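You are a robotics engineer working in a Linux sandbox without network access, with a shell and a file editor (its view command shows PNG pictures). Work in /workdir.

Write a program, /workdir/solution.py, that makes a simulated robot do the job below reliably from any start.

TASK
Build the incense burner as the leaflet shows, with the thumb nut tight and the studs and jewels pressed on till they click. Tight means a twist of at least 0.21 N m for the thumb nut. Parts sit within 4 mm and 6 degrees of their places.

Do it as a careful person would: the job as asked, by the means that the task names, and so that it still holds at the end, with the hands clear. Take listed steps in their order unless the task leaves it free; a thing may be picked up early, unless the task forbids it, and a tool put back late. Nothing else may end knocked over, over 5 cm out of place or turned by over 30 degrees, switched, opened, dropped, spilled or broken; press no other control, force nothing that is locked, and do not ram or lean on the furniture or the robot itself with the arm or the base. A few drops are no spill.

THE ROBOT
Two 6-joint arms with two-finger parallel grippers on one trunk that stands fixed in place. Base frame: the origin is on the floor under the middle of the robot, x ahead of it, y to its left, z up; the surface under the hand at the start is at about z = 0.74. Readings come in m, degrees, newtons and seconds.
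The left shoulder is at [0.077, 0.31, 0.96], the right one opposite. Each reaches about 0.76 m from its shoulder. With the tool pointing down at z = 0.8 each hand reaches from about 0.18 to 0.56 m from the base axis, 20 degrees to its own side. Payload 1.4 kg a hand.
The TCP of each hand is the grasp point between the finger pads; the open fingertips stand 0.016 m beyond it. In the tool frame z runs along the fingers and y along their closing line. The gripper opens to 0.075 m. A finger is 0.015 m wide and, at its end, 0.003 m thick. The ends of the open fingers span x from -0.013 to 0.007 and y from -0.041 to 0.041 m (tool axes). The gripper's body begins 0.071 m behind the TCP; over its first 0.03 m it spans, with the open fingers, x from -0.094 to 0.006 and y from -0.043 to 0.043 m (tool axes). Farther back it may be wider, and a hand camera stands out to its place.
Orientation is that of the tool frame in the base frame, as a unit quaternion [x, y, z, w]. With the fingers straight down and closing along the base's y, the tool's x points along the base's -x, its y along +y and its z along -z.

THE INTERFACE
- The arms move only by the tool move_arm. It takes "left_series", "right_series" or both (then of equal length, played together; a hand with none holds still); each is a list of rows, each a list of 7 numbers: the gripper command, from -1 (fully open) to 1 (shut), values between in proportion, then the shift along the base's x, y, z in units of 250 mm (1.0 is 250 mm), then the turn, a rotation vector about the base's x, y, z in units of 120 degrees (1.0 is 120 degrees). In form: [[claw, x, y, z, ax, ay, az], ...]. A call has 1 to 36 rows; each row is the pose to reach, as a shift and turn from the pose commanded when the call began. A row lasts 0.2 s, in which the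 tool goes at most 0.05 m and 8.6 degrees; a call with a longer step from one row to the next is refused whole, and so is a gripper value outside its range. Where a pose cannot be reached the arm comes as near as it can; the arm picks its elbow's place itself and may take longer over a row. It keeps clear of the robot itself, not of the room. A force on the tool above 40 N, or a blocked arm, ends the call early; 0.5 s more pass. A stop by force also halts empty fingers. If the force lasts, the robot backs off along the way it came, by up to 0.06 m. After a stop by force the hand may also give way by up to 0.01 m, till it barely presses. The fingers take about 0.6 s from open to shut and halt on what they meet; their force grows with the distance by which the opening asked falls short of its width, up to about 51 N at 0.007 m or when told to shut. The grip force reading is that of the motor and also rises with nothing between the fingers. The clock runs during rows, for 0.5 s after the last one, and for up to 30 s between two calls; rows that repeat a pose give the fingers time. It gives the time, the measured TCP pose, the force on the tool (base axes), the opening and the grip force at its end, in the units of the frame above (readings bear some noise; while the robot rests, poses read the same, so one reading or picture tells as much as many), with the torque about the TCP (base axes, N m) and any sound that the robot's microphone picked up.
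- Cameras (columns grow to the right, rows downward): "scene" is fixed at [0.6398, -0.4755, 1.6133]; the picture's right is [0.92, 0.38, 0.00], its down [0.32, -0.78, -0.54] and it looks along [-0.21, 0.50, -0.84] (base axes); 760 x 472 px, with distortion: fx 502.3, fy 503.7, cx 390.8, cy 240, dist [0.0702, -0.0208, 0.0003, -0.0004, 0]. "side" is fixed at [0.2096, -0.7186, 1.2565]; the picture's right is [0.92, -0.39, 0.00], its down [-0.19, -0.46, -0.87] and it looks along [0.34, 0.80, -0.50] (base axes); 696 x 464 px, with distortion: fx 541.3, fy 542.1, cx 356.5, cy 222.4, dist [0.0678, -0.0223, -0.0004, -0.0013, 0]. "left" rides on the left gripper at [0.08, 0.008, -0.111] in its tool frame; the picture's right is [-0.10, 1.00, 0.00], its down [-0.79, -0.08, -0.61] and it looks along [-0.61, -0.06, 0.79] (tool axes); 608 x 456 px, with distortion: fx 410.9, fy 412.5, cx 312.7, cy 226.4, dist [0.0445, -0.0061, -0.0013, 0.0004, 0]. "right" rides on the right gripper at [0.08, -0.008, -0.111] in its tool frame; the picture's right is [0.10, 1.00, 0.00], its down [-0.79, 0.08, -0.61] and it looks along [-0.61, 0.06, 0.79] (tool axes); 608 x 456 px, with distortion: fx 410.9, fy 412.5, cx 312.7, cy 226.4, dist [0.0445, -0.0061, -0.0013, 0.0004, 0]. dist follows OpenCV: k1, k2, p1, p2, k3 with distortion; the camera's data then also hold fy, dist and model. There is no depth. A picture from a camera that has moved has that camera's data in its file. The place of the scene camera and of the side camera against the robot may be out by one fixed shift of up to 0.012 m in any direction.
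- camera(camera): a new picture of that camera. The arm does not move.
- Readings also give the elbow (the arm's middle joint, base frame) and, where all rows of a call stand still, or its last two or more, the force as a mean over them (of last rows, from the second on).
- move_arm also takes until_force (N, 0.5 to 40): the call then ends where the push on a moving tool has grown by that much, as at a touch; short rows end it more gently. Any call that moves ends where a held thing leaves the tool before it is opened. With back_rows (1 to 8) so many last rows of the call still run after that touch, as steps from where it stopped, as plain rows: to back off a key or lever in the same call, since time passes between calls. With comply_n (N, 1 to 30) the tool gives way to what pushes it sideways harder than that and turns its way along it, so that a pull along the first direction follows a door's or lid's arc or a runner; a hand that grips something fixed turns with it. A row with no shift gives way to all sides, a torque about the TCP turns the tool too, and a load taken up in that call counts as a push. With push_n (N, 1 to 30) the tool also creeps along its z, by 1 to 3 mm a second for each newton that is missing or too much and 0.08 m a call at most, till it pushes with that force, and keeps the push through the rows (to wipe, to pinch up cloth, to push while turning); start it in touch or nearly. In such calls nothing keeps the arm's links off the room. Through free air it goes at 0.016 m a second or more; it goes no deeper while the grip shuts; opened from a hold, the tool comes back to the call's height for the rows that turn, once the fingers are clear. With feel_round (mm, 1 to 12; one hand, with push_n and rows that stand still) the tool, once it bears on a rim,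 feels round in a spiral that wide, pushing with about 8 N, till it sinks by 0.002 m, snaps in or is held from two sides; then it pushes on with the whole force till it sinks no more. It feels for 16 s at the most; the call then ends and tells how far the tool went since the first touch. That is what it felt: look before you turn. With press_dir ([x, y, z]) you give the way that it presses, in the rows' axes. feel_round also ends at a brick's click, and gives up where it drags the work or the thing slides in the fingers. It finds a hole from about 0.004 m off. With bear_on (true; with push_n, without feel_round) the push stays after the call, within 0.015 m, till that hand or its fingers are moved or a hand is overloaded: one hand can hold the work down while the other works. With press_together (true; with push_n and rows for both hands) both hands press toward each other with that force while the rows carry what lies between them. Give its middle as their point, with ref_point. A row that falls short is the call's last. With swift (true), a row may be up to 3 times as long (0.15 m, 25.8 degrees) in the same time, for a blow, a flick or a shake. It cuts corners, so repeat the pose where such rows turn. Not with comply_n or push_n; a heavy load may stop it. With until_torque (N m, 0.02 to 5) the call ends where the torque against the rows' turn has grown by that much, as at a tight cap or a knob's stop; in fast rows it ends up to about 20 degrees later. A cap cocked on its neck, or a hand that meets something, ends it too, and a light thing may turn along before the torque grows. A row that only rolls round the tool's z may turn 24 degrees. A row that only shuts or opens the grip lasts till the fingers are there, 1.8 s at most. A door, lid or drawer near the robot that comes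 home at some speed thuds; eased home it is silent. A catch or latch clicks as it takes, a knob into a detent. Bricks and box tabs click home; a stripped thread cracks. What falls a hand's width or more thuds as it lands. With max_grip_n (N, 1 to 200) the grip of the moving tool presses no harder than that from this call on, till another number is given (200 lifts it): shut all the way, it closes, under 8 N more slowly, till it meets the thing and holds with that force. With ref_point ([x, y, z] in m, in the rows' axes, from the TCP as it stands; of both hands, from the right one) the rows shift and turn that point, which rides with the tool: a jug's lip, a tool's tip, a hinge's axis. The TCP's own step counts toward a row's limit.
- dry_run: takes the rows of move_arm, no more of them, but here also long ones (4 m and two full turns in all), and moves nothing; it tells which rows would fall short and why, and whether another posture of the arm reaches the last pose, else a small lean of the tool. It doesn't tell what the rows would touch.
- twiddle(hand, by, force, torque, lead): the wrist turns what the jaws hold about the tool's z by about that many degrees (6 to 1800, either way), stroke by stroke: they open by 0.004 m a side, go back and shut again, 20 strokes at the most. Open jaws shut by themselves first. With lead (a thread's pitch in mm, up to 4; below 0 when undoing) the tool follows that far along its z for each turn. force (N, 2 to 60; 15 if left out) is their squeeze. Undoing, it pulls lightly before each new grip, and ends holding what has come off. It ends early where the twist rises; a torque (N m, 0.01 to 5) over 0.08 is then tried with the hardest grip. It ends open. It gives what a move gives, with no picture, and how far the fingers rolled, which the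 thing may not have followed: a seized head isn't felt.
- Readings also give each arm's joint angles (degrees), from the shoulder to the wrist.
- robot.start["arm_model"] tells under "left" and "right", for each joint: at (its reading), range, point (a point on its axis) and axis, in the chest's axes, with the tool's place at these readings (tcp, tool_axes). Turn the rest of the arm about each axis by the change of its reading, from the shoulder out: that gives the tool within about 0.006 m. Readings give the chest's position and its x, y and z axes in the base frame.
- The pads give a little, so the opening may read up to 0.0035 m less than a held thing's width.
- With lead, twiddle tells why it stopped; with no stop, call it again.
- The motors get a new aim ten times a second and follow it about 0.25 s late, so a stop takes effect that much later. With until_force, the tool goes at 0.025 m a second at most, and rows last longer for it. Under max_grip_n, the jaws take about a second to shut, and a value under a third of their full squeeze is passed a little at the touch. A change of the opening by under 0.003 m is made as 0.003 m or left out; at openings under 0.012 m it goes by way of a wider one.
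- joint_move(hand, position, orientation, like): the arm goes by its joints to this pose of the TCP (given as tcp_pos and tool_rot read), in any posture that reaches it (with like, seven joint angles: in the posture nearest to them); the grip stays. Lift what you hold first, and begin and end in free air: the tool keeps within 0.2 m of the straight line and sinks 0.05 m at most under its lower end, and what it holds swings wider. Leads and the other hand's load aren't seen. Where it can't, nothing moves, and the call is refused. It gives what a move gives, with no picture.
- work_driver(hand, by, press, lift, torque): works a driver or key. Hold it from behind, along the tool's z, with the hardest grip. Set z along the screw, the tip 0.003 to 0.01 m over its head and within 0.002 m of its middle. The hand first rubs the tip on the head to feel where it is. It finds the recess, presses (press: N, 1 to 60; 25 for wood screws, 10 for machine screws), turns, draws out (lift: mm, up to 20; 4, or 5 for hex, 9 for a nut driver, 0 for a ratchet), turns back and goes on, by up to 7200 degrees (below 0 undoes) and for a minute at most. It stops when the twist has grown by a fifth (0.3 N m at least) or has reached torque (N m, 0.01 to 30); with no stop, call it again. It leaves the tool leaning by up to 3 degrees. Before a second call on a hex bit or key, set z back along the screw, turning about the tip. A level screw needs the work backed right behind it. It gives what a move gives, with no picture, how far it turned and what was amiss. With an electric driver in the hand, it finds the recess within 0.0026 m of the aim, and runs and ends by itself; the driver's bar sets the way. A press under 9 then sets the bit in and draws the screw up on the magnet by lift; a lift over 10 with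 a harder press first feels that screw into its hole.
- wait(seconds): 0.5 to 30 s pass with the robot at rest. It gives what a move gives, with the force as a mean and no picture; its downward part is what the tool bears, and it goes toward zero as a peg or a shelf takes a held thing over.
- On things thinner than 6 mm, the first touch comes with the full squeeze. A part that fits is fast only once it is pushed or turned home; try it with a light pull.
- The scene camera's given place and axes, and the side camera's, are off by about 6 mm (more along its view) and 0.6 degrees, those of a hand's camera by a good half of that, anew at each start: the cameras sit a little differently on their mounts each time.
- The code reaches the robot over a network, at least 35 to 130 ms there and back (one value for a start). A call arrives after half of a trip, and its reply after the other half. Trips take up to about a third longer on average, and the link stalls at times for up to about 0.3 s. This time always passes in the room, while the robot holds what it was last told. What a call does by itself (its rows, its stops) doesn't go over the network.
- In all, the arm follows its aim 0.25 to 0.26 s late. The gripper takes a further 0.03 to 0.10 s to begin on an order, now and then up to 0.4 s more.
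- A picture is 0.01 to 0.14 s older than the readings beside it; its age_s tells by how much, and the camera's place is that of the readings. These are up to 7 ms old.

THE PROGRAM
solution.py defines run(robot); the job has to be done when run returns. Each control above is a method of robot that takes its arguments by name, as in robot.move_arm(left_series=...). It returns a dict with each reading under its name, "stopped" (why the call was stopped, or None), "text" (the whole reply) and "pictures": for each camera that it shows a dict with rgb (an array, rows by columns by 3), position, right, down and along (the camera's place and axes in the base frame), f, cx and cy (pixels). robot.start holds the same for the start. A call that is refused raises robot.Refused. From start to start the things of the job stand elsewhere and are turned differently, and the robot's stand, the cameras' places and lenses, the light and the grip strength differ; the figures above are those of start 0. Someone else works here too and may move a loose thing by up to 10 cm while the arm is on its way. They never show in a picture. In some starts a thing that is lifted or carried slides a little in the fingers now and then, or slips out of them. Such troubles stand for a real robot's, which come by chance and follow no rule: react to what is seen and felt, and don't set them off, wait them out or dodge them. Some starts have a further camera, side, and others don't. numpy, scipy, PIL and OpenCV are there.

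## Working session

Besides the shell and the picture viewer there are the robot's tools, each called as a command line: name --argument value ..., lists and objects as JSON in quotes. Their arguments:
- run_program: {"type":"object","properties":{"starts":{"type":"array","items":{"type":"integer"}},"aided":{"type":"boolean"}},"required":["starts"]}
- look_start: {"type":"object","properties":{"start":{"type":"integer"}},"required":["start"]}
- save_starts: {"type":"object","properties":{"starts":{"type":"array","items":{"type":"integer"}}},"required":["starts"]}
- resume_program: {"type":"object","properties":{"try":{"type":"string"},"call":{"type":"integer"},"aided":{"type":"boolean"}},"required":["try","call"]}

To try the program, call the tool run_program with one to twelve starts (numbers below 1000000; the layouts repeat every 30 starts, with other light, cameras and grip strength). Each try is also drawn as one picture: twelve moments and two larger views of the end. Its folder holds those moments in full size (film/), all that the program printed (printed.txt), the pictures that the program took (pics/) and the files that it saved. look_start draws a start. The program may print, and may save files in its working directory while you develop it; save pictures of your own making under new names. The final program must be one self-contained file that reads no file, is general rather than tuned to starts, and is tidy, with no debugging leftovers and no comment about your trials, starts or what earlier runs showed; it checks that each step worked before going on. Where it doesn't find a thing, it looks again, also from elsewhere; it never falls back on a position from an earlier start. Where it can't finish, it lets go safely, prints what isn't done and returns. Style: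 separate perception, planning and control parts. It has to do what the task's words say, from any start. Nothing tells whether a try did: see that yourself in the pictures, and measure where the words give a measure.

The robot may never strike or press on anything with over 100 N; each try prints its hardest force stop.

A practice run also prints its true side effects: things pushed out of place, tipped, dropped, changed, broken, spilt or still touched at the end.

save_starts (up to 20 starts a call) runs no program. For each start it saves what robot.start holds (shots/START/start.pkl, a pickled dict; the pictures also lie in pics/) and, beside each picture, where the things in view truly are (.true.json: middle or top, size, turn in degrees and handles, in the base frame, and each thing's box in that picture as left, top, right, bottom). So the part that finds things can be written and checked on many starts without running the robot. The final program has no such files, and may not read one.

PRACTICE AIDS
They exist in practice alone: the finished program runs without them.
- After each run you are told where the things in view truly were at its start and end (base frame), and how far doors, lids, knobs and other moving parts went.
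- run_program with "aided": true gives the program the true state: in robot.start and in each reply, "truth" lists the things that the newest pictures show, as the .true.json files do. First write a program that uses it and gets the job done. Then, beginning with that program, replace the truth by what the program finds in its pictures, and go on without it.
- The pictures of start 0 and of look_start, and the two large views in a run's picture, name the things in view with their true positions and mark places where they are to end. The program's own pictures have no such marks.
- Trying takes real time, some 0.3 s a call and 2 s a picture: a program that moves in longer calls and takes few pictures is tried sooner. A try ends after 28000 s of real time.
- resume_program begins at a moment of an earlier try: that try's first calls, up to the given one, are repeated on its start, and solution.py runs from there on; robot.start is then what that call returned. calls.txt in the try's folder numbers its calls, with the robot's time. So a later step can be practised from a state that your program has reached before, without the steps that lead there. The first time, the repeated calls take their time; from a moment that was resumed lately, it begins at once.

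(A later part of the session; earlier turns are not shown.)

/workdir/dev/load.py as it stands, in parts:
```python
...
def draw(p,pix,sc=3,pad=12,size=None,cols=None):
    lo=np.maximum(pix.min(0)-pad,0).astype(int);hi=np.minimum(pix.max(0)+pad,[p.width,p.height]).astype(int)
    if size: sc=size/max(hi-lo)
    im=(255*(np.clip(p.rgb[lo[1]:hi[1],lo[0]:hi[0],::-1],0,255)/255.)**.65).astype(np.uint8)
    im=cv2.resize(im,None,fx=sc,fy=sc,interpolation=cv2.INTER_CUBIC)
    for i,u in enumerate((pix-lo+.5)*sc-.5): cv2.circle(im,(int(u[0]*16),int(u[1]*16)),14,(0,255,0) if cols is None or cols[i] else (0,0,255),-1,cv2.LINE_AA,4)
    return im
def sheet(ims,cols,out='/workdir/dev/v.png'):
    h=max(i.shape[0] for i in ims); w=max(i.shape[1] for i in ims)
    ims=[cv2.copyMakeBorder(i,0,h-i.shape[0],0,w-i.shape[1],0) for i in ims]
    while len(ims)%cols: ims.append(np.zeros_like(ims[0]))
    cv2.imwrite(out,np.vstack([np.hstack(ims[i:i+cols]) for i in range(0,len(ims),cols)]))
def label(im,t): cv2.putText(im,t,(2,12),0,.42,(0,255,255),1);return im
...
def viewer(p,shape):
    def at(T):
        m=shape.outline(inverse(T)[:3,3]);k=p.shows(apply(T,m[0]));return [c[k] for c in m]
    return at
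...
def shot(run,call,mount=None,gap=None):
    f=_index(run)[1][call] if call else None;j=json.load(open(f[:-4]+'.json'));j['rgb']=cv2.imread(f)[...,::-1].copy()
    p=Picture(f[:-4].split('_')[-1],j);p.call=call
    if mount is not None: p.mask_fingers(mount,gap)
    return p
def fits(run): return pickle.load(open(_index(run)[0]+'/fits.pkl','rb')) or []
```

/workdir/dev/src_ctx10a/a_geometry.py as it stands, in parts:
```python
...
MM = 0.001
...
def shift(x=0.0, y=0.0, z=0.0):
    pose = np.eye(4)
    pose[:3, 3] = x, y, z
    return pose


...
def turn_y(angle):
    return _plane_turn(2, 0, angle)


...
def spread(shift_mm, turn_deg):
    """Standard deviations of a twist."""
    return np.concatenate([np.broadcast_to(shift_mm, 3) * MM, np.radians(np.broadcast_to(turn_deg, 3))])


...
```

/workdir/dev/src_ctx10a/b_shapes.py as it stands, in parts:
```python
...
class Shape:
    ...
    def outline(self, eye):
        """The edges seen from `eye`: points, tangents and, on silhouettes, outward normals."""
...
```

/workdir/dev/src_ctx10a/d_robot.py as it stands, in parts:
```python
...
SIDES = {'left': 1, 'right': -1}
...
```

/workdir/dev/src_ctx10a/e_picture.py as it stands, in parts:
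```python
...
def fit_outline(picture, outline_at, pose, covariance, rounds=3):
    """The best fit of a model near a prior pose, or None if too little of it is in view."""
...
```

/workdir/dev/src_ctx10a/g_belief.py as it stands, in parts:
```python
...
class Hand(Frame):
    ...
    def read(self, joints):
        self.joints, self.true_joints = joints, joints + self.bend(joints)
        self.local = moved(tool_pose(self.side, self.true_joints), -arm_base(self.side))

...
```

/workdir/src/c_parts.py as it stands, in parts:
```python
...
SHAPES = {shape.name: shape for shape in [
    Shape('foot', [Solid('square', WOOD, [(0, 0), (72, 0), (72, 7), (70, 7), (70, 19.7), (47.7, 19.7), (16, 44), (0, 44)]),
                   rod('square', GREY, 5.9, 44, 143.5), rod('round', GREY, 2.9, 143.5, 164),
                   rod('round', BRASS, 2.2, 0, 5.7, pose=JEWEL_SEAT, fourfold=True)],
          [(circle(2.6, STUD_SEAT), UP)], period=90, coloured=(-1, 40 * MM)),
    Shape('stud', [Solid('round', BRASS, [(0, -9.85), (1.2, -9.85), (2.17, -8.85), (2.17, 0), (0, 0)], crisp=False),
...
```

resume_program --try "036_start201" --call 775

```text
start 201: the program ran to its end; ended at 3284 s after 1495 calls; force stops 0; side effects: none; picture: runs/037_start201/film.png
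truly, at the start (base frame, m): burner foot middle [0.495, -0.08, 0.822], turned 78.0 degrees; brass band middle [0.312, 0.266, 0.745], turned -164.0 degrees; turned bead middle [0.457, 0.364, 0.756], turned -170.0 degrees; brass band middle [0.439, 0.166, 0.745], turned -40.0 degrees; flared neck middle [0.4, 0.25, 0.752], turned 95.0 degrees; square capital middle [0.543, 0.074, 0.753], turned -99.0 degrees; thick washer middle [0.635, 0.259, 0.743], turned 169.0 degrees; burner body middle [0.538, -0.261, 0.79], turned -107.0 degrees; brass liner middle [0.608, -0.422, 0.758], turned -37.0 degrees; iron grate middle [0.48, -0.44, 0.75], turned 66.0 degrees; pierced lid middle [0.303, -0.1, 0.766], turned -151.0 degrees; thumb nut middle [0.492, 0.247, 0.747], turned 172.0 degrees; brass corner stud middle [0.32, 0.04, 0.749], turned 36.0 degrees; red jewel middle [0.335, -0.007, 0.746], turned -84.0 degrees; brass corner stud middle [0.229, -0.11, 0.749], turned -89.0 degrees; red jewel middle [0.187, -0.217, 0.746], turned -83.0 degrees
truly, at the end (base frame, m): burner foot middle [0.366, 0.044, 0.822], turned 89.0 degrees; square capital middle [0.365, 0.045, 0.873], turned -93.0 degrees; burner body middle [0.366, 0.044, 0.92], turned -3.0 degrees; brass liner middle [0.367, 0.044, 0.944], turned 87.0 degrees; iron grate middle [0.366, 0.047, 0.94], turned 109.0 degrees; pierced lid middle [0.366, 0.045, 0.981], turned -93.0 degrees; thumb nut middle [0.366, 0.044, 0.899], turned 39.0 degrees; brass corner stud middle [0.425, 0.101, 0.762], turned -87.0 degrees; brass corner stud middle [0.309, 0.104, 0.761], turned -121.0 degrees; brass corner stud middle [0.423, -0.015, 0.761], turned 46.0 degrees; red jewel middle [0.403, 0.044, 0.776], turned 161.0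 degrees; brass corner stud middle [0.307, -0.012, 0.761], turned 13.0 degrees; red jewel middle [0.365, 0.007, 0.776], turned 180.0 degrees; stud block middle [0.295, -0.282, 0.746], turned -90.0 degrees
```

```bash
cd /workdir; grep '##' runs/037_start201/log.txt | cut -c1-150 | head -120
```

```text
[775] ## move nut left cost 2.8 tilt 0 [521.  19. 747.] to [366.  51. 892.]
[793] ## fit nut left cost 0.2 tilt 0 [-44.  36.  71.  68.  -0.  28.]
[803] ## SETBACK the nut has shifted in the fingers
[805] ## lay nut left [402. 199. 764.] lie 0
[814] ## move nut left cost 0.3 tilt 0 [401. 204. 747.] to [366.  50. 892.]
[822] ## SETBACK the left arm was stopped (stopped in row 5 (left hand): the held thing left the tool; the commanded pose is now the measured one)
[824] ## search nut
[826] ## move nut left cost 0.4 tilt 0 [403. 204. 747.] to [366.  50. 892.]
[835] ## fit nut left cost 0.3 tilt 0 [-38.  37.  70.  70.  -2. -26.]
[931] ## SETBACK the nut does not find its way in
[932] ## lay nut left [402. 199. 759.] lie 0
[944] ## move nut left cost 0.7 tilt 0 [403. 200. 747.] to [365.  49. 892.]
[953] ## fit nut left cost 0.7 tilt 0 [-37.  35.  73.  69.  -2. -39.]
[1048] ## SETBACK the nut does not find its way in
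[1049] ## lay nut left [400. 200. 759.] lie 0
[1061] ## move nut left cost 0.4 tilt 0 [402. 200. 747.] to [365.  48. 892.]
[1063] ## SETBACK the nut is not where it was
[1063] ## search nut
[1065] ## move nut left cost 0.8 tilt 0 [401. 201. 747.] to [367.  48. 892.]
[1074] ## fit nut left cost 0.5 tilt 0 [-43.  38.  68.  71.  -2.  15.]
[1175] ## SETBACK the nut does not find its way in
[1176] ## lay nut left [462. 219. 759.] lie 0
[1185] ## move nut left cost 0.9 tilt 0 [463. 221. 747.] to [363.  50. 892.]
[1194] ## fit nut left cost 0.3 tilt 0 [-39.  36.  72.  68.  -2. -26.]
[1293] ## SETBACK the nut does not find its way in
[1294] ## lay nut left [421. 318. 757.] lie 0
[1306] ## move nut left cost 1.5 tilt 0 [420. 320. 747.] to [364.  49. 892.]
[1316] ## fit nut left cost 0.3 tilt 0 [-41.  38.  69.  70.  -2.   1.]
[1413] ## SETBACK the nut does not find its way in
[1414] ## lay nut left [403. 198. 757.] lie 0
[1425] ## move nut left cost 1.3 tilt 0 [401. 200. 747.] to [361.  48. 892.]
[1434] ## fit nut left cost 0.5 tilt -1 [-38.  37.  71.  70.  -2. -26.]
[1530] ## SETBACK the nut does not find its way in
[1531] ## lay nut left [402. 379. 759.] lie 0
[1543] ## move nut left cost 1.3 tilt 0 [402. 380. 747.] to [364.  49. 892.]
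[1554] ## fit nut left cost 0.4 tilt 0 [-38.  37.  70.  70.  -2. -25.]
[1661] ## SETBACK the nut does not find its way in
[1662] ## lay nut left [421. 320. 758.] lie 0
[1673] ## move nut left cost 1.1 tilt 0 [421. 320. 747.] to [364.  49. 892.]
[1682] ## fit nut left cost 0.8 tilt 0 [-38.  36.  71.  69.  -2. -26.]
[1785] ## SETBACK the nut does not find its way in
[1786] ## lay nut left [422. 320. 759.] lie 0
[1797] ## move nut left cost 0.7 tilt 0 [420. 319. 747.] to [362.  50. 892.]
[1806] ## fit nut left cost 0.4 tilt 0 [-43.  37.  70.  69.  -1.  15.]
[1898] ## SETBACK the nut does not find its way in
[1899] ## lay nut left [402. 199. 758.] lie 0
[1910] ## move nut left cost 1.6 tilt 0 [401. 200. 747.] to [357.  50. 892.]
[1919] ## fit nut left cost 0.6 tilt 0 [-47.  29.  82.  65.  -2.  71.]
[1989] ## DONE nut [-0.1 -0.9  0.2  0.2 -0.1  0. ]  cpu 82
[1989] ## tighten left
[2100] ## SETBACK the left arm was stopped (stopped in row 17 (left hand): the torque grew by the amount asked; the commanded pose is now the measured
[2128] ## TIGHT [-0.4 -0.  -5.6 -0.5 -1.1  0. ]
[2128] ## move body right cost 0.3 tilt 20 [ 537. -254.  790.] to [357.  48. 870.]
[2140] ## fit body right cost 0.2 tilt 20 [ 52.  25.  80.  57.   7. -35.]
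[2160] ## DONE body [ 1.4 -0.5 -0.  -0.3  0.   0.3]  cpu 90
[2160] ## move liner right cost 0.5 tilt 30 [ 607. -415.  758.] to [362.  51. 926.]
[2170] ## fit liner right cost 0.3 tilt 30 [ 44.  28.  75.  54.  20. -39.]
[2192] ## DONE liner [-0.   1.  -0.3  0.3 -0.1  0.3]  cpu 92
[2192] ## move grate right cost 0.2 tilt 25 [ 479. -435.  751.] to [362.  51. 929.]
[2202] ## fit grate right cost 0.4 tilt 21 [48. 34. 67. 60. -2.  5.]
[2217] ## DONE grate [-1.   0.7  0.  -0.5  0.4 -0. ]  cpu 95
[2217] ## refit Lifting grate [-1.2  1.6  0.  -0.5  0.4 -0. ]
[2226] ## fit grate left cost 0.2 tilt 20 [-40.  14.  93.  48.  -4.   3.]
[2240] ## DONE grate [ 0.8 -0.9 -0.   0.4  0.6  0. ]  cpu 97
[2240] ## move lid left cost 0.1 tilt 20 [301. -94. 766.] to [362.  50. 957.]
[2256] ## fit lid left cost 0.1 tilt 20 [-42.  15.  79.  62.   7. -26.]
[2269] ## DONE lid [-0.1 -0.1 -0.2 -0.   0.1  0.1]  cpu 99
[2269] ## ALL DONE
```

```bash
cd /workdir && cat dev/v.py; ls runs/037_start201/ov | grep nut | awk 'NR%12==1' | tr '\n' ' '; grep -n "nut" src/c_parts.py src/j_plans.py src/f_detect.py
```

```text
# usage: v.py cols run:item,item ...   item = CALL (raw picture, rotated upright) | CALL_name (overlay) 
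import sys,glob,os,cv2,numpy as np
def raw(run,n):
    d=f'/workdir/runs/{run}';f=glob.glob(f'{d}/raw/{n:04d}_*.jpg')
    if not f:
        calls=[int(l.split()[0]) for l in open(d+'/calls.txt') if 'camera' in l]
        fs=[f for f in sorted(glob.glob(d+'/pics/*.png'),key=lambda f:int(os.path.basename(f).split('_')[0])) if not os.path.basename(f).startswith('000')];f=[fs[calls.index(n)-len(calls)]]
    im=cv2.imread(f[0]);im=(255*(im/255.)**.75).astype(np.uint8)
    if 'left' in f[0] or 'right' in f[0]: im=im[::-1,::-1].copy()
    s=float(os.environ.get('H',320))/im.shape[0];im=cv2.resize(im,None,fx=s,fy=s,interpolation=cv2.INTER_AREA)
    cv2.putText(im,f'{run} {n}',(3,14),0,.5,(0,255,255),1);return im
ims=[]
for a in sys.argv[2:]:
    run,items=a.split(':');run=os.path.basename(glob.glob(f'/workdir/runs/{run.replace("s","_start")}')[0])
    for it in items.split(','):
        if '_' in it:
            n,name=it.split('_');ims+=[cv2.imread(f) for f in sorted(glob.glob(f'/workdir/runs/{run}/ov/{int(n):04d}_{name}*.jpg'))[:1]]
        else:
            try: ims.append(raw(run,int(it)))
            except Exception as e: print('no',it)
cols=int(sys.argv[1]);h=max(i.shape[0] for i in ims)
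rows=[np.hstack([cv2.copyMakeBorder(i,0,h-i.shape[0],0,0,0) for i in ims[k:k+cols]]) for k in range(0,len(ims),cols)];w=max(r.shape[1] for r in rows)
cv2.imwrite('/workdir/dev/v.png',np.vstack([cv2.copyMakeBorder(r,0,0,0,w-r.shape[1],0) for r in rows]))
0779_nut.jpg 0821_nut.jpg 0871_nut.jpg 0939_nut.jpg 0987_nut.jpg 1054_nut.jpg 1095_nut.jpg 1173_nut.jpg 1218_nut.jpg 1291_nut.jpg 1331_nut.jpg 1403_nut.jpg 1443_nut.jpg 1517_nut.jpg 1559_nut.jpg 1634_nut.jpg 1684_nut.jpg 1751_nut.jpg 1806_nut.jpg 1863_nut.jpg 1917_nut.jpg 1982_nut.jpg 2095_nut.jpg src/c_parts.py:28:    Shape('nut', [Solid('round', GREY, [(3.5, 0), (8.6, 0), (8.6, 6.5), (14.4, 6.5), (14.4, 14.6), (3.2, 14.6)])],
src/j_plans.py:50:    'nut': grasps(28.4, 5.5, (0, 0, 0)) + grasps(28.4, 4, (5, 5, 50), seats=False),
src/j_plans.py:60:    'neck': all_round(26, 4) + all_round(55.4, 19), 'nut': all_round(28.4, 10.5) + all_round(17.2, 2),
src/j_plans.py:331:        half, nut = foot.shape.high[0], at_mm(0, 0, 180) @ GRASPS['nut'][0].tool
src/j_plans.py:342:                    cost = 0.6 * self.posture_cost(nearer, pose @ turn_z(heading(pose[:3, 3] - arm_base(nearer))) @ nut)
src/f_detect.py:20:                'capital': (40, 139, 180), 'nut': (40, 90, 180), 'body': (96.3, 180), 'liner': (62, 180),
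```

```bash
cd /workdir && H=400 python dev/v.py 3 037s201:779,871,1218,1443,1917,1982
```

```text
(no output)
```

View /workdir/dev/v.png

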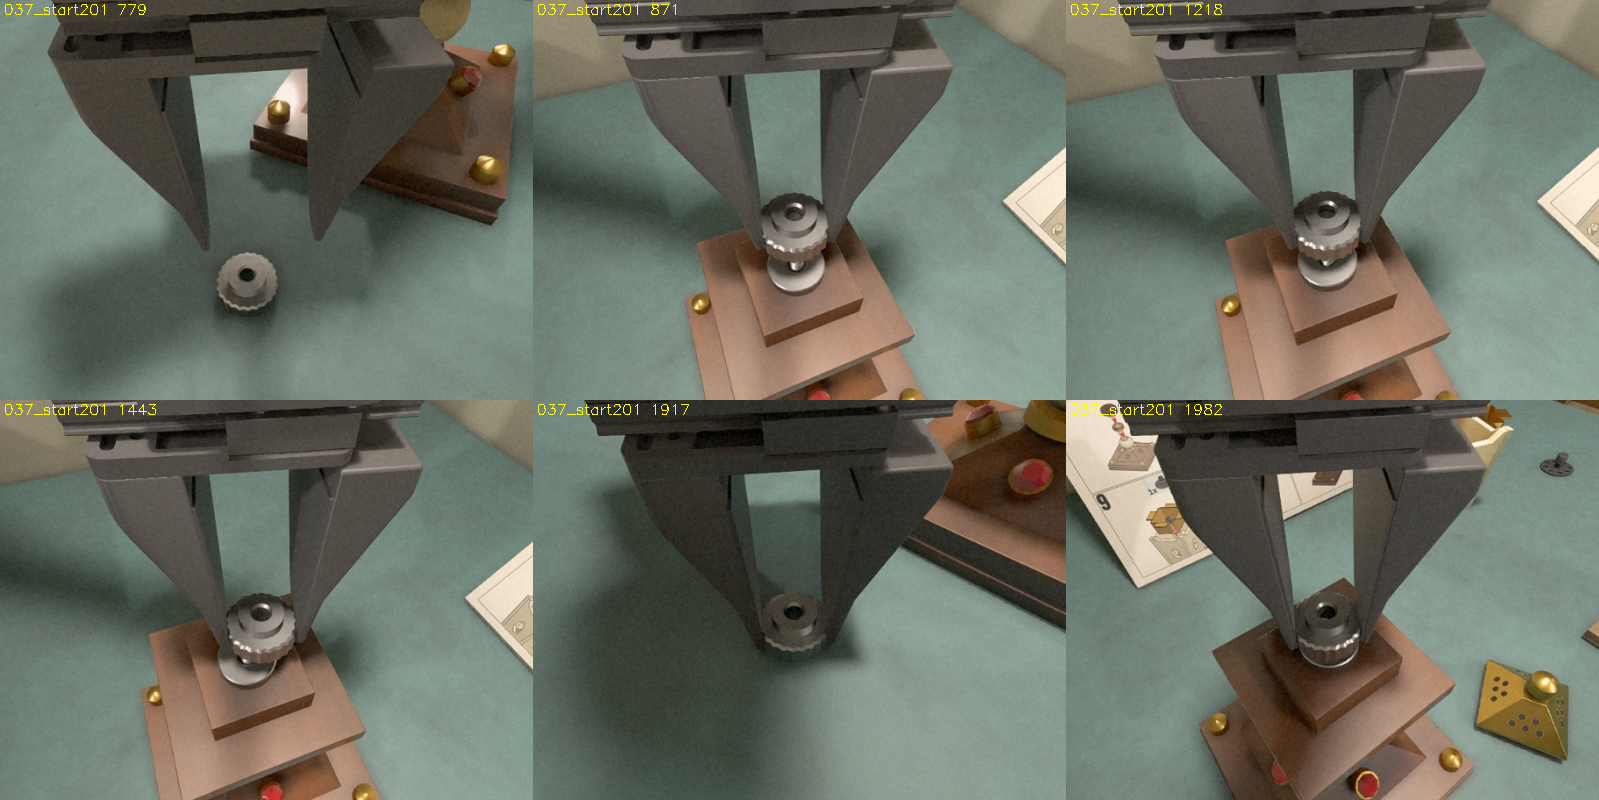

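```bash
cd /workdir && cat dev/load.py; ls runs/037_start201/cp | tr '\n' ' '; awk -F'[][]' '$2>=775 && $2<=781' runs/037_start201/log.txt | cut -c1-160 | head -20;  awk -F'[][]' '$2>=824 && $2<=830' runs/037_start201/log.txt | grep -v -E "fit left (strip|liner|lid|body|grate|capital)" | cut -c1-160 | head -20; cat dev/t38.py
```

```text
import glob,pickle,time,sys
for f in sorted(glob.glob('/workdir/src/*.py')): exec(compile(open(f).read(),f,'exec'))
np.set_printoptions(precision=2,suppress=True,linewidth=200)
def entries(run):
    for t,c,r,l in pickle.load(open(f'/workdir/runs/{run}/log.pkl','rb')):
        p=Picture(c,r['pictures'][c]);p.raw=r['pictures'][c]['rgb'];p.tag=t;p.l=l;p.run=run
        if c in SIDES:
            p.tool=pose_from_reading(l[c+'_tcp_pos'],l[c+'_tool_rot']);p.q=joints_from_reading(c,l[c+'_joint angles'])
            p.mask_fingers(inverse(p.tool)@p.nominal,l[c+'_finger_gap'])
        yield p
def draw(p,pix,sc=3,pad=12,size=None,cols=None):
    lo=np.maximum(pix.min(0)-pad,0).astype(int);hi=np.minimum(pix.max(0)+pad,[p.width,p.height]).astype(int)
    if size: sc=size/max(hi-lo)
    im=(255*(np.clip(p.rgb[lo[1]:hi[1],lo[0]:hi[0],::-1],0,255)/255.)**.65).astype(np.uint8)
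    im=cv2.resize(im,None,fx=sc,fy=sc,interpolation=cv2.INTER_CUBIC)
    for i,u in enumerate((pix-lo+.5)*sc-.5): cv2.circle(im,(int(u[0]*16),int(u[1]*16)),14,(0,255,0) if cols is None or cols[i] else (0,0,255),-1,cv2.LINE_AA,4)
    return im
def sheet(ims,cols,out='/workdir/dev/v.png'):
    h=max(i.shape[0] for i in ims); w=max(i.shape[1] for i in ims)
    ims=[cv2.copyMakeBorder(i,0,h-i.shape[0],0,w-i.shape[1],0) for i in ims]
    while len(ims)%cols: ims.append(np.zeros_like(ims[0]))
    cv2.imwrite(out,np.vstack([np.hstack(ims[i:i+cols]) for i in range(0,len(ims),cols)]))
def label(im,t): cv2.putText(im,t,(2,12),0,.42,(0,255,255),1);return im
RUNS6=['006_start%d'%s for s in (0,1,3,7,9,17,21,44)]
exec(open('/workdir/dev/dims.py').read())
def viewer(p,shape):
    def at(T):
        m=shape.outline(inverse(T)[:3,3]);k=p.shows(apply(T,m[0]));return [c[k] for c in m]
    return at
def true_pose(t):
    n=NAMES[t['name']];c=t['centre']
    return shift(c[0],c[1],c[2]-t['size'][2]/2 if abs(c[2]-t['size'][2]/2-.74)>.002 else .74)@turn_z(t['yaw'])
def cam_prior(p,cam,T,sd=spread(4,2.5),own=spread(1,1)):
    L=lever(T[:3,3]-p.tool[:3,3]);C=L@np.diag(sd**2)@L.T+np.diag(own**2);A=twist_axes(cam[:3,:3].T);return A@C@A.T
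def restore(path):
    class U(pickle.Unpickler):
        def persistent_load(s,i): return SHAPES[i[1]] if i[0]=='shape' else None if i[0]=='robot' else globals()[i[1]]
    return U(open(glob.glob(path)[0],'rb')).load()[0]
import json,functools
@functools.cache
def _index(run):
    d=glob.glob('/workdir/runs/'+run.replace('s','_start') if '_' not in run else '/workdir/runs/'+run)[0]
    calls=[int(l.split()[0]) for l in open(d+'/calls.txt') if 'camera' in l]
    fs=[f for f in sorted(glob.glob(d+'/pics/*.png'),key=lambda f:int(os.path.basename(f).split('_')[0])) if not os.path.basename(f).startswith('000')]
    return d,dict(zip(calls[::-1],fs[::-1]))
def shot(run,call,mount=None,gap=None):
    f=_index(run)[1][call] if call else None;j=json.load(open(f[:-4]+'.json'));j['rgb']=cv2.imread(f)[...,::-1].copy()
    p=Picture(f[:-4].split('_')[-1],j);p.call=call
    if mount is not None: p.mask_fingers(mount,gap)
    return p
def fits(run): return pickle.load(open(_index(run)[0]+'/fits.pkl','rb')) or []
0775_nut_t0.0.pkl 0805_nut_t1128.9.pkl 0824_nut_t1149.2.pkl 0826_nut_t1150.4.pkl 0932_nut_t1307.5.pkl 1049_nut_t1476.5.pkl 1063_nut_t1493.2.pkl 1065_nut_t1498.3.pkl 1176_nut_t1662.4.pkl 1294_nut_t1835.4.pkl 1414_nut_t2014.8.pkl 1531_nut_t2186.1.pkl 1662_nut_t2370.6.pkl 1786_nut_t2548.9.pkl 1899_nut_t2718.4.pkl 1989_screw_t2839.7.pkl 2128_body_t3114.8.pkl 2160_liner_t3148.1.pkl 2192_grate_t3190.9.pkl 2217_rework_t3220.5.pkl 2226_grate_t3233.9.pkl 2240_lid_t3246.0.pkl 2270_end_t3284.3.pkl [775] resumed /workdir/runs/036_start201/cp/0775_nut_t1086.1.pkl
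[775] ## move nut left cost 2.8 tilt 0 [521.  19. 747.] to [366.  51. 892.]
[779]     fit left foot n123 sup 0.58 surprise 1.4 [ 1.3 -0.2 -1.6 -0.2  0.3  0. ]
[779]     fit left foot n122 sup 0.58 surprise 0.9 [ 1.8 -0.3 -1.3 -0.2  0.3  0. ]
[779]     fit left nut n173 sup 0.61 surprise 3.3 [10.5 -2.4 -0.1  0.   0.   0. ]
[779]     fit left nut n173 sup 0.61 surprise 1.8 [10.4 -2.5 -0.2  0.   0.1  0. ]
[779]     fit left nut n173 sup 0.61 surprise 0.2 [-0.1 -0.  -0.2 -0.   0.1  0. ]
[780]       nudge l [-9.3  3.1 28.2] -> [ 0.5  0.1 -0.1  0.6  0.  -0. ] F [-2.9, 1.8, 0.2]
[781]     fit left foot n64 sup 0.59 surprise 2.6 [ 1.9  1.6 -0.1  0.  -0.2  0. ]
[781]     fit left foot n64 sup 0.60 surprise 1.3 [ 2.5  1.5  0.3 -0.1 -0.3  0.2]
[781]     fit left nut n172 sup 0.49 surprise 4.9 [ 1.1 -1.5 -1.1  0.1  0.1  0. ]
[781]     fit left nut n172 sup 0.61 surprise 1.0 [ 3.1 -0.6  0.4 -0.1  0.1 -0. ]
[824]      gap l 42.4 -> 42.0 0.1
[824] ## search nut
[826] ## move nut left cost 0.4 tilt 0 [403. 204. 747.] to [366.  50. 892.]
[828]     fit left foot n104 sup 0.79 surprise 0.9 [-0.1 -0.3  0.2  0.1 -0.1 -0.2]
[828]     fit left nut n171 sup 0.56 surprise 1.2 [-0.3 -0.2 -0.8 -0.   0.   0. ]
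[828]     fit left nut n171 sup 0.56 surprise 1.0 [-0.3 -0.2 -0.8 -0.   0.1  0. ]
[828]     fit left nut n171 sup 0.57 surprise 0.7 [ 0.2 -0.1 -0.5 -0.   0.1  0. ]
[829]       nudge l [-0.2  1.2 28.1] -> [ 0.8 -0.8  0.3  0.  -0.1 -0.1] F [-0.2, 0.0, 0.1]
[830]     fit left foot n75 sup 0.74 surprise 1.8 [-0.6 -0.7  0.6  0.1 -0.  -0.1]
[830]     fit left nut n173 sup 0.57 surprise 0.4 [ 0.1 -0.1 -0.3 -0.  -0.   0. ]
[830]     fit left nut n173 sup 0.57 surprise 0.4 [ 0.1 -0.1 -0.3 -0.  -0.   0. ]
exec(open('/workdir/dev/load.py').read())
run='036_start211';I=_index(run)[1];cs=[c for c in sorted(I) if 593<c<672]
print(cs);cs=cs[:6]+cs[-3:]
sheet([label(cv2.resize(np.clip(shot(run,c).rgb[::-1,::-1,::-1],0,255).astype(np.uint8),None,fx=.8,fy=.8),str(c)) for c in cs],3)
M=pickle.load(open('runs/036_start204/moves.pkl','rb'))
for m in M:
    if abs(m[7][2])>0 and norm(m[3][:2,3]-[.413,.222])<.02 and m[3][2,3]<.8: print(m[6],*[(x[:3,3]/MM).round(1) for x in m[1:5]],m[7])
```

```bash
cd /workdir && cat src/f_detect.py | sed -n 1,176p; sed -n 150,255p src/e_picture.py
```

```text
# =============================================================================
# Perception: finding parts on the table
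# =============================================================================

WORK_AREA = np.array([[0.14, -0.64], [0.84, 0.78]])

# Where each material lies in (log red/green, log blue/green), counted from the table's colour.
MATERIAL_CHROMA = {
    TABLE: [(-0.2, 0.06), (0.03, 0.03), (0.02, -0.05), (-0.2, -0.15)],
    BRASS: [(0.12, -0.36), (0.22, -1.6), (1.0, -1.6), (0.52, -0.62), (0.3, -0.42)],
    WOOD: [(0.36, -0.1), (0.58, -0.12), (0.8, -0.5), (0.68, -0.48), (0.5, -0.24)],
    CREAM: [(0.24, -0.16), (0.33, -0.16), (0.5, -0.48), (0.38, -0.46), (0.2, -0.27)],
    RED: [(0.75, 0.1), (2.4, 0.4), (2.4, -0.6), (0.95, -0.45)],
    GREY: [(0.14, 0.03), (0.3, 0.03), (0.3, -0.07), (0.14, -0.05)],
}

# How a part may lie: the angle of its axis from the vertical; the later ones only after a fall.
USUAL_TILTS = {'stud': (145, 90)}
FALLEN_TILTS = {'stud': (63,), 'jewel': (90, 128, 180), 'band': (90,), 'bead': (45, 90), 'neck': (45, 180),
                'capital': (40, 139, 180), 'nut': (40, 90, 180), 'body': (96.3, 180), 'liner': (62, 180),
                'grate': (127, 180), 'lid': (58, 119)}


def _likeness_table():
    layers = []
    for corners in MATERIAL_CHROMA.values():
        outside = np.ones((300, 300), np.uint8)
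        cv2.fillPoly(outside, [np.round((np.array(corners) + [0.5, 2.0]) * 100).astype(np.int32)], 0)
        layers.append(np.exp(-0.5 * (cv2.distanceTransform(outside, cv2.DIST_L2, 5) / 4.5) ** 2))
    return np.stack(layers, -1)


LIKENESS = _likeness_table()


def resting(shape, tilt, yaw):
    """The pose of a part that lies on the table with its middle over the origin."""
    pose = turn_z(yaw) @ turn_y(tilt)
    middle = apply(pose, shape.centre)
    return moved(pose, [-middle[0], -middle[1], TABLE_Z - apply(pose, np.concatenate(shape.hulls))[:, 2].min()])


def is_tilted(pose):
    return abs(pose[2, 2]) < 0.98


def lying_spread(shape, pose, shift_mm, turn_deg):
    """Covariance of a part that lies on the table; the spin of an upright round part does not count."""
    spins = shape.period or is_tilted(pose)
    return np.diag(spread([shift_mm, shift_mm, 0.2], [0.15, 0.15, turn_deg if spins else 0.1]) ** 2)


class TableView:
    """What a picture shows of the table top, in terms of materials."""

    DIRECTIONS = np.array([[math.cos(a), math.sin(a)] for a in np.arange(12) * math.pi / 6])

    def __init__(self, picture, camera, blocked):
        self.picture, self.camera = picture, camera
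        self.pixels = np.stack(np.meshgrid(np.arange(picture.width), np.arange(picture.height)), -1)
        self.rays = cv2.resize(picture.rays(self.pixels[::4, ::4] + 1.5), (picture.width, picture.height))
        ground = self.ground(self.rays)
        self.open = picture.shows(apply(inverse(camera), ground)) & ~blocked
        self.within = ((ground[..., :2] > WORK_AREA[0]) & (ground[..., :2] < WORK_AREA[1])).all(-1)
        logs = np.log(picture.rgb + 6)
        chroma = logs[..., ::2] - logs[..., 1:2]
        sample = chroma[self.open & self.within & (chroma[..., 0] < -0.07) & (np.abs(chroma[..., 1]) < 0.2)][::7]
        table = np.zeros(2)
        if len(sample) > 100:
            table = np.median(sample[sample[:, 0] < np.percentile(sample[:, 0], 15) + 0.08], 0)
        cells = np.clip((chroma - table + [0.505, 2.005]) * 100, 0, 299).astype(int)
        self.likeness = LIKENESS[cells[..., 1], cells[..., 0]]
        glare = 0.8 * (picture.rgb[..., 0] > 240)
        for material in (BRASS, CREAM, GREY):
            self.likeness[..., material] = np.maximum(self.likeness[..., material], glare)
        red, brass = self.likeness[..., RED], self.likeness[..., BRASS]
        self.gem = np.maximum(red, brass * cv2.dilate(red, np.ones((15, 15), np.uint8)))

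    def ground(self, rays, level=TABLE_Z):
        sight = rays @ self.camera[:3, :3].T
        return self.camera[:3, 3] + sight * (level - self.camera[2, 3]) / np.minimum(sight[..., 2:], -0.02)

    def to_pixels(self, points):
        return self.picture.project(apply(inverse(self.camera), points))

    def material(self, shape, tilt):
        return self.gem if shape.name == 'jewel' and tilt < 45 else self.likeness[..., shape.solids[0].colour]

    def colour_scores(self, material, clouds):
        """For each placed cloud: is it filled with the material, and is there bare table round it?"""
        pixels = self.to_pixels(clouds)
        hull = np.take_along_axis(pixels, (pixels @ self.DIRECTIONS.T).argmax(1)[..., None], 1)
        middle = (hull.max(1, keepdims=True) + hull.min(1, keepdims=True)) / 2
        border = np.concatenate([hull, (hull + np.roll(hull, 1, 1)) / 2], 1) - middle
        rings = ((material, np.concatenate([0.82 * border, 0.55 * border], 1)),
                 (self.likeness[..., TABLE], 1.12 * border + 2.5 * unit(border)))
        score = 1.0
        for image, offsets in rings:
            valid = self.picture.lookup(self.open, middle + offsets)
            total = (self.picture.lookup(image, middle + offsets) * valid).sum(1)
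            score = score * total / np.maximum(valid.sum(1), 0.65 * valid.shape[1])
        return score

    def colour_score(self, shape, pose):
        material = self.material(shape, angle_between(pose[:3, 2], UP))
        return float(self.colour_scores(material, apply(pose, shape.bulk)[None])[0])

    def places(self, shape, rest, rays):
        """The shifts that bring a resting part's bulk onto each ray."""
        cloud = apply(rest, shape.bulk)
        middle = (cloud.min(0) + cloud.max(0)) / 2
        return self.ground(rays, middle[2]) - middle

    def proposals(self, shape, tilt, wanted):
        """Pairs of a resting pose and a ray on which the colours suggest a part of this shape."""
        material = self.material(shape, tilt)
        seeds = self.pixels[self.open & self.within & (cv2.blur(material, (9, 9)) > 0.15)]
        rays = self.picture.lookup(self.rays, seeds)
        cells = np.round(self.ground(rays)[:, :2] / (min(shape.radius, 0.05) / 5)) @ [1, 4096]
        rays = rays[np.unique(cells, return_index=True)[1]]
        span = shape.period if tilt in (0, 180) else 360
        yaws = np.arange(0, span or 1, 90 if shape.size < 0.02 else 15)
        found = []
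        for yaw in yaws if len(rays) else ():
            rest = resting(shape, tilt, yaw)
            places = self.places(shape, rest, rays)
            scores = self.colour_scores(material, places[:, None] + apply(rest, shape.bulk))
            found += [(scores[i], rest, rays[i], places[i]) for i in np.flatnonzero(scores > 0.3)]
        kept = []
        for entry in sorted(found, key=lambda e: -e[0]):
            if len(kept) < wanted and all(norm(entry[3] - other[3]) > shape.radius for other in kept):
                kept.append(entry)
        return [entry[1:3] for entry in kept]

    def silhouette(self, shape, pose, corner, size):
        mask = np.zeros(size, np.uint8)
        for hull in shape.hulls:
            corners = np.round((self.to_pixels(apply(pose, hull)) - corner) * 16).astype(np.int32)
            cv2.fillConvexPoly(mask, cv2.convexHull(corners), 1, cv2.LINE_4, 4)
        return mask

    def likely_lies(self, shape, tilts, ray):
        """The distinct resting poses, each with its rating and its ray, whose silhouettes best fill a patch of colour."""
        pixel, distance = self.picture.project(ray), norm(self.ground(ray) - self.camera[:3, 3])
        half = int(1.7 * self.picture.focal[0] * shape.size / distance) + 2
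        slack, width = half // 3, 2 * half + 1
        patch = np.stack(np.meshgrid(*[np.arange(-half - slack, half + slack + 1)] * 2), -1) + pixel.round()
        likeness = self.picture.lookup(self.likeness, patch) * self.picture.lookup(self.open, patch)[..., None]
        stands_out = likeness[..., [solid.colour for solid in shape.solids]].max(-1) - likeness[..., TABLE]
        found, kept = [], []
        for rest in (resting(shape, tilt, yaw) for tilt in tilts if tilt % 180 for yaw in range(0, 360, 15)):
            mask = self.silhouette(shape, moved(rest, self.places(shape, rest, ray)), pixel - half, (width, width))
            sums = cv2.matchTemplate(stands_out.astype(np.float32), mask.astype(np.float32), cv2.TM_CCORR)
            _, filled, _, place = cv2.minMaxLoc(sums)
            found.append((filled, rest, self.picture.rays(pixel.round() + place - slack)))
        found.sort(key=lambda entry: -entry[0])
        for filled, rest, through in found:
            if filled > 0.9 * found[0][0] and all(angle_between(rest[:3, 2], other[1][:3, 2]) > 30 for other in kept):
                kept.append((filled / found[0][0], rest, through))
        return kept[:4]

    def score(self, shape, fit):
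        """How well a fit agrees with both the edges and the colours."""
        return 0.0 if fit is None else fit.merit * math.sqrt(self.colour_score(shape, self.camera @ fit.pose))

    def bare(self, points):
        """Which points lie where the picture shows nothing but table."""
        local = apply(inverse(self.camera), points)
        clear = self.open & (self.likeness[..., TABLE] > 0.6)
        return self.picture.shows(local) & self.picture.lookup(clear, self.picture.project(local))

    def cover(self, shape, pose):
        """Takes a part that has been recognised out of the search."""
        self.open &= cv2.dilate(self.silhouette(shape, pose, 0, self.open.shape), np.ones((5, 5), np.uint8)) == 0


        self.support = float(np.mean(weights * np.exp(-0.5 * (self.misses / 0.9) ** 2)))
        coupling = normal[:6, 6] / (normal[6, 6] + stiffness[6, 6])
        self.information = normal[:6, :6] - np.outer(coupling, normal[6, :6])
        self.pull = pull[:6] - coupling * pull[6] - self.information @ step[:6]
        away = twist_between(prior, self.pose)
        self.surprise = math.sqrt(away @ stiffness[:6, :6] @ away)
        self.merit = self.support - 0.003 * self.surprise ** 2


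def edge_maps(picture, low, high, tolerance):
    """For eight edge directions, how well a patch of the picture shows such an edge near each pixel."""
    patch = picture.rgb[low[1]:high[1], low[0]:high[0]]
    hue = unit(patch + 2).astype(np.float32)
    slopes = [cv2.Sobel(patch, cv2.CV_32F, *order, scale=0.25) for order in ((1, 0), (0, 1))]
    lighter = [np.einsum('ijk,ijk->ij', s, hue) for s in slopes]
    scale = (cv2.blur(patch, (9, 9)).mean(2) + 30) ** 2
    xx, xy, yy = ((12 * np.einsum('ijk,ijk->ij', slopes[i], slopes[j]) - 11 * lighter[i] * lighter[j]) / scale
                  for i, j in ((0, 0), (0, 1), (1, 1)))
    power = np.sqrt((xx - yy) ** 2 + 4 * xy ** 2) + 1e-9
    clear = power / (power + 0.15 ** 2)
    window = np.ones((2 * int(tolerance / 2) + 1,) * 2, np.uint8)
    maps = np.zeros((8, patch.shape[0] + 2, patch.shape[1] + 2), np.float32)
    for k in range(8):
        agreement = ((xx - yy) * math.cos(k * math.pi / 4) + 2 * xy * math.sin(k * math.pi / 4)) / power
        near = cv2.dilate(clear * np.maximum(agreement, 0) ** 3, window)
        maps[k, 1:-1, 1:-1] = cv2.GaussianBlur(near, (0, 0), 0.5 * tolerance)
    return maps


def search_outline(picture, model, pose, covariance, wanted=3, sigmas=3.0):
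    """Poses, within the prior's spread, at which the model's outline lies best on edges."""
    picked = np.linspace(0, len(model[0]) - 1, min(len(model[0]), 90)).astype(int)
    points, tangents, outward = (column[picked] for column in model)
    outline = Outline(picture, pose, points, tangents, outward)
    root = np.linalg.cholesky(covariance)
    flow = np.stack([picture.project(apply(twisted(pose, 0.01 * twist), points)) - outline.pixels
                     for twist in root.T], -1) / 0.01
    _, singular, basis = np.linalg.svd(flow.mean(0))
    sliding, bending = basis[:2], basis[2:]
    _, amplitude, mix = np.linalg.svd((flow @ bending.T).reshape(-1, 4) / math.sqrt(len(points)), False)
    bending = mix @ bending

    def lattice(sizes, cell):
        axes = [np.arange(-int(sigmas * s / cell), int(sigmas * s / cell) + 1) * cell / max(s, 1e-9) for s in sizes]
        nodes = np.stack(np.meshgrid(*axes), -1).reshape(-1, len(sizes))
        return nodes[np.linalg.norm(nodes, axis=1) <= sigmas]

    tolerance = 1.5
    while True:
        slides, bends = lattice(singular, tolerance) @ sliding, lattice(amplitude, 1.3 * tolerance) @ bending
        if len(slides) * len(bends) < 15000:
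            break
        tolerance *= 1.25
    shifts, shapes = slides @ flow.mean(0).T, outline.pixels + np.einsum('njk,bk->bnj', flow, bends)
    limit = np.array([picture.width, picture.height])
    low = np.clip(shapes.min((0, 1)) + shifts.min(0) - 4, 0, limit - 4).astype(int)
    high = np.clip(shapes.max((0, 1)) + shifts.max(0) + 5, low + 4, limit).astype(int)
    maps = edge_maps(picture, low, high, tolerance)
    bins = np.round(np.arctan2(outline.normals[:, 1], outline.normals[:, 0]) * 8 / math.pi).astype(int) % 8
    scores = np.empty((len(bends), len(slides)))
    for i, pixels in enumerate(shapes):
        cells = np.clip(pixels + shifts[:, None] - low + 1.5, 0, high - low + 1).astype(int)
        scores[i] = maps[bins, cells[..., 1], cells[..., 0]].mean(1)
    scores -= 0.004 * ((bends ** 2).sum(1)[:, None] + (slides ** 2).sum(1))
    found, top = [], scores.max()
    while len(found) < wanted and scores.max() > max(0.75 * top, 0.05):
        i, j = np.unravel_index(scores.argmax(), scores.shape)
        found.append(twisted(pose, root @ (bends[i] + slides[j])))
        alike = np.sqrt(((shapes - shapes[i]) ** 2).sum(2).mean(1)) < 2.2 * tolerance
        scores[np.ix_(alike, np.linalg.norm(shifts - shifts[j], axis=1) < 2.2 * tolerance)] = -1
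    return found


def fit_outline(picture, outline_at, pose, covariance, rounds=3):
    """The best fit of a model near a prior pose, or None if too little of it is in view."""
    best, centre, region = None, pose, covariance
    for _ in range(rounds):
        model = outline_at(centre)
        starts = search_outline(picture, model, centre, region) if len(model[0]) >= 12 else []
        fits = [Fit(picture, outline_at, start, pose, covariance) for start in starts]
        fit = max((f for f in fits if f.support > 0), key=lambda f: f.merit, default=None)
        if fit is None or (best is not None and fit.merit < best.merit + 0.015):
            break
        best, centre = fit, fit.pose
        slopes = fit.outline.jacobian[:, :6]
        region = np.linalg.inv(np.linalg.inv(covariance) + slopes.T @ slopes / len(slopes) / 1.2 ** 2)
    return best


def find_mount(shots, nominal):
    """A hand camera's place in the tool's frame, from pictures of the fingers at known gaps."""
    def finger_edges(gap):
        corners = FINGER_OUTLINE[0 if gap > 0.05 else 2:] + [0, gap / 2, 0]
        lines = [along_polyline(corners * [1, sign, 1], 2.8 * MM) for sign in (-1, 1)]
        points, tangents = (np.concatenate(column) for column in zip(*lines))
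        return lambda pose: (points, tangents, 0 * points)

    pose = inverse(nominal)
    covariance = lever(pose[:3, 3]) @ np.diag(spread([3, 2.5, 4], 0.25) ** 2) @ lever(pose[:3, 3]).T
    for picture, gap in shots:
        fit = fit_outline(picture, finger_edges(gap), pose, covariance)
        if fit is not None and fit.support > 0.45:
            pose, covariance = fit.pose, np.linalg.inv(np.linalg.inv(covariance) + fit.information)
    return inverse(pose)
```

```bash
cd /workdir && grep -n "fits" dev/hooks.py | cut -c1-330; cat dev/t37.py | head -40; sed -n 1,44p src/c_parts.py
```

```text
85:            C=inverse(s.cameras[p.name].pose);_S.setdefault('fits',[]).append((p.call,p.name,t.name,fit.pose,fit.support,p.mount,p.finger_gap,C@t.pose,isinstance(t.parent,Hand),[(o.name,C@o.pose) for o in s.things if o is not t and norm(o.middle-t.middle)<.2]))
102:    log('cpu %.0f'%time.process_time());pickle.dump(_S['moves'],open('moves.pkl','wb'));pickle.dump(_S.get('shots'),open('shots.pkl','wb'));pickle.dump(_S.get('fits'),open('fits.pkl','wb'))
exec(open('/workdir/dev/load.py').read())
S={'A':Shape('nut', [rod('round', GREY, 14.4, 6.5, 14.6, bore=3.2), rod('round', GREY, 8.6, 0, 6.5, bore=3.2)]),
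 'B':Shape('nut', [rod('round', GREY, 14.4, 6.5, 14.6, bore=3.2), rod('round', GREY, 8.6, 0, 6.5, bore=3.2,crisp=False)]),
 'C':Shape('nut', [Solid('round', GREY, [(3.5,0),(8.6,0),(8.6,6.5),(14.4,6.5),(14.4,14.6),(3.2,14.6)])]),
 'old':SHAPES['nut']}
C=np.diag(spread(2,1)**2)
for d in sorted(glob.glob('runs/036_*')):
    run=os.path.basename(d)
    F={x[0]:x for x in fits(run) if x[2]=='nut' and not x[8] and x[0]>40 and x[1] in SIDES}
    F=list(F.values());F=F[:2]+([f for f in F if f[0]>776] if '201' in run else [])
    for f in F:
        p=shot(run,f[0],f[5],f[6]);out=''
        for k,s in S.items():
            r=[fit_outline(p,viewer(p,s),T,C) for T in (f[3],f[3]@shift(z=21.1*MM)@turn_y(180))]
            out+=' | %s %.2f/%d %.2f/%d'%(k,r[0].merit,r[0].count,r[1].merit,r[1].count)
        print(run[-3:],f[0],out)
STUD_SEAT = at_mm(58, 58, 19.7)
JEWEL_SEAT = at_mm(33.4, 0, 30.7) @ turn_y(37)
WINDOW = at_mm(38, 0, 50) @ turn_y(96.3)


def body_rim(inset):
    corners = [(43.5, inset - 43.5, 99.7), (43.5, -33, 99.7), (42.4, -22, 89.6)]
    line = np.array(corners + [(x, -y, z) for x, y, z in corners[::-1]]) - [inset, 0, 0]
    return line * MM, UP


SHAPES = {shape.name: shape for shape in [
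    Shape('foot', [Solid('square', WOOD, [(0, 0), (72, 0), (72, 7), (70, 7), (70, 19.7), (47.7, 19.7), (16, 44), (0, 44)]),
                   rod('square', GREY, 5.9, 44, 143.5), rod('round', GREY, 2.9, 143.5, 164),
                   rod('round', BRASS, 2.2, 0, 5.7, pose=JEWEL_SEAT, fourfold=True)],
          [(circle(2.6, STUD_SEAT), UP)], period=90, coloured=(-1, 40 * MM)),
    Shape('stud', [Solid('round', BRASS, [(0, -9.85), (1.2, -9.85), (2.17, -8.85), (2.17, 0), (0, 0)], crisp=False),
                   Solid('round', BRASS, [(0, 0), (6.9, 0), (6.9, 7.5), (0.3, 11.8), (0, 11.8)])]),
    Shape('jewel', [rod('round', BRASS, 8, 0, 8),
                    Solid('round', RED, [(0, 8), (7.1, 8), (3.9, 12), (0, 12)], crisp=False)]),
    Shape('band', [bored(BRASS, 9, [(14, 0), (18.8, 1.3), (18.8, 8.7), (14, 10)])]),
    Shape('bead', [bored(CREAM, 8.9, [(11.3, 0), (17.5, 3.3), (21.7, 8), (23.8, 12.5), (23.8, 19.5), (21.7, 24),
                                      (17.5, 28.7), (11.3, 32)], 0.4)]),
    Shape('neck', [bored(WOOD, 8.9, [(13, 0), (13, 8), (27.7, 14.7), (27.7, 24)])]),
    Shape('capital', [Solid('square', WOOD, [(6.5, 0), (41.7, 0), (42, 10), (23.4, 10), (23.5, 26), (6.5, 26)])],
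          period=90),
    Shape('washer', [bored(GREY, 3.4, [(12.9, 0), (12.9, 6)])], coloured=(5 * MM, 1)),
    Shape('nut', [Solid('round', GREY, [(3.5, 0), (8.6, 0), (8.6, 6.5), (14.4, 6.5), (14.4, 14.6), (3.2, 14.6)])],
          coloured=(14 * MM, 1)),
    Shape('body', [Solid('square', CREAM, [(24.6, 0), (32.3, 0), (42.4, 89.6), (34.7, 89.6)]),
                   rod('square', CREAM, 3, 89.6, 99, pose=at_mm(39.5, 37, 0), stretch=2, fourfold=True, outlined=False)],
          [body_rim(0), body_rim(7.7), (circle(10.8, WINDOW), WINDOW[:3, 2])], period=90, edges_below=88 * MM),
    Shape('liner', [Solid('square', BRASS, [(0, 0), (25.4, 0), (29.2, 36), (28.2, 36), (24.6, 1.5), (0, 1.5)]),
                    rod('square', BRASS, 7.4, 35, 36, pose=at_mm(36.6, 0, 0), stretch=7.8, fourfold=True)], period=90),
    Shape('grate', [rod('round', GREY, 21, 0, 1.5), rod('round', GREY, 4, 1.5, 9, outlined=False),
                    rod('round', GREY, 6.3, 9, 21)]),
    Shape('lid', [Solid('square', BRASS, [(0, 0), (25.5, 0), (25.5, 6.1), (30.5, 6.1), (30.5, 8.9), (7.9, 30), (0, 30)]),
                  Solid('round', BRASS, [(0, 30), (5, 30), (5, 35.7), (8.7, 36.6), (8.7, 47), (0.5, 52.8), (0, 52.8)])],
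          period=90),
    Shape('strip', [rod('square', CREAM, 15, 0, 12, stretch=65)], period=180),
]}
COUNTS = {name: {'stud': 4, 'jewel': 4, 'band': 2}.get(name, 1) for name in SHAPES}
```

```bash
cd /workdir && cat > dev/t39.py <<'E'
exec(open('/workdir/dev/load.py').read())
s=SHAPES['nut']
C=np.diag(spread(2,1)**2)
ims=[]
for run in ['037_start201','036_start203','036_start204','036_start205','036_start206','036_start207']:
    F={x[0]:x for x in fits(run) if x[2]=='nut' and x[0]>40 and x[1] in SIDES}
    F=list(F.values())
    loose=[f for f in F if not f[8]];held=[f for f in F if f[8]]
    sel=(loose[:20:2]+held[:200:25]) if '037' in run else loose[:2]+held[:6:2]
    for f in sel:
        p=shot(run,f[0],f[5],f[6])
        r=[fit_outline(p,viewer(p,s),T,C) for T in (f[3],f[3]@shift(z=(21.1 if f[8] else 14.6)*MM)@turn_y(180))]
        # along the line of sight
        T=f[3]@shift(z=21.1*MM)@turn_y(180);r.append(fit_outline(p,viewer(p,s),T,C))
        print(run[-3:],f[0],f[8],' '.join('%.2f/%d'%(x.merit,x.count) for x in r))
        if len(ims)<24 and (f is sel[0] or f is sel[-1]): ims+=[label(draw(p,x.outline.pixels,size=250),'%d %.2f'%(f[0],x.merit)) for x in (r[0],r[2])]
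sheet(ims,8)
E
python dev/t39.py
```

```text
201 779 False 0.62/173 0.56/267 0.56/266
201 814 False 0.51/172 0.55/267 0.54/267
201 818 False 0.56/172 0.54/270 0.54/270
201 830 False 0.57/173 0.53/271 0.54/271
201 946 False 0.46/174 0.54/267 0.54/267
201 1061 False 0.62/174 0.53/271 0.53/274
201 1067 False 0.55/172 0.53/268 0.53/269
201 1185 False 0.63/173 0.52/271 0.53/271
201 1189 False 0.64/174 0.55/270 0.57/272
201 1309 False 0.63/170 0.56/266 0.56/267
201 791 True 0.63/133 0.57/234 0.57/234
201 921 True 0.70/131 0.63/232 0.63/232
201 1054 True 0.56/152 0.50/255 0.50/255
201 1197 True 0.69/131 0.54/233 0.54/233
201 1331 True 0.64/153 0.60/254 0.60/254
201 1467 True 0.65/158 0.61/259 0.61/259
201 1609 True 0.68/130 0.61/233 0.61/233
201 1751 True 0.70/131 0.60/234 0.60/234
203 704 False 0.56/190 0.37/266 0.39/266
203 706 False 0.57/200 0.33/261 0.36/261
203 710 True 0.53/189 0.33/242 0.33/242
203 714 True 0.55/189 0.35/245 0.35/245
203 728 True 0.51/158 0.35/270 0.35/270
204 619 False 0.64/206 0.38/264 0.41/264
204 621 False 0.63/212 0.41/265 0.45/265
204 624 True 0.57/194 0.35/228 0.35/228
204 628 True 0.59/199 0.32/247 0.32/247
204 634 True 0.52/198 0.29/232 0.29/232
205 671 False 0.59/172 0.35/268 0.37/268
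205 673 False 0.58/173 0.34/272 0.38/273
205 681 True 0.58/169 0.39/271 0.39/271
205 686 True 0.66/174 0.46/273 0.46/273
205 695 True 0.63/174 0.41/273 0.41/273
206 656 False 0.59/171 0.36/266 0.37/266
206 658 False 0.49/172 0.29/270 0.31/271
206 661 True 0.53/170 0.34/271 0.34/271
206 665 True 0.61/168 0.40/268 0.40/268
206 671 True 0.65/171 0.45/260 0.45/260
207 747 False 0.59/171 0.35/267 0.37/268
207 749 False 0.60/173 0.36/270 0.39/272
207 752 True 0.59/133 0.37/235 0.37/235
207 757 True 0.67/133 0.41/235 0.41/235
207 763 True 0.71/133 0.46/234 0.46/234
```

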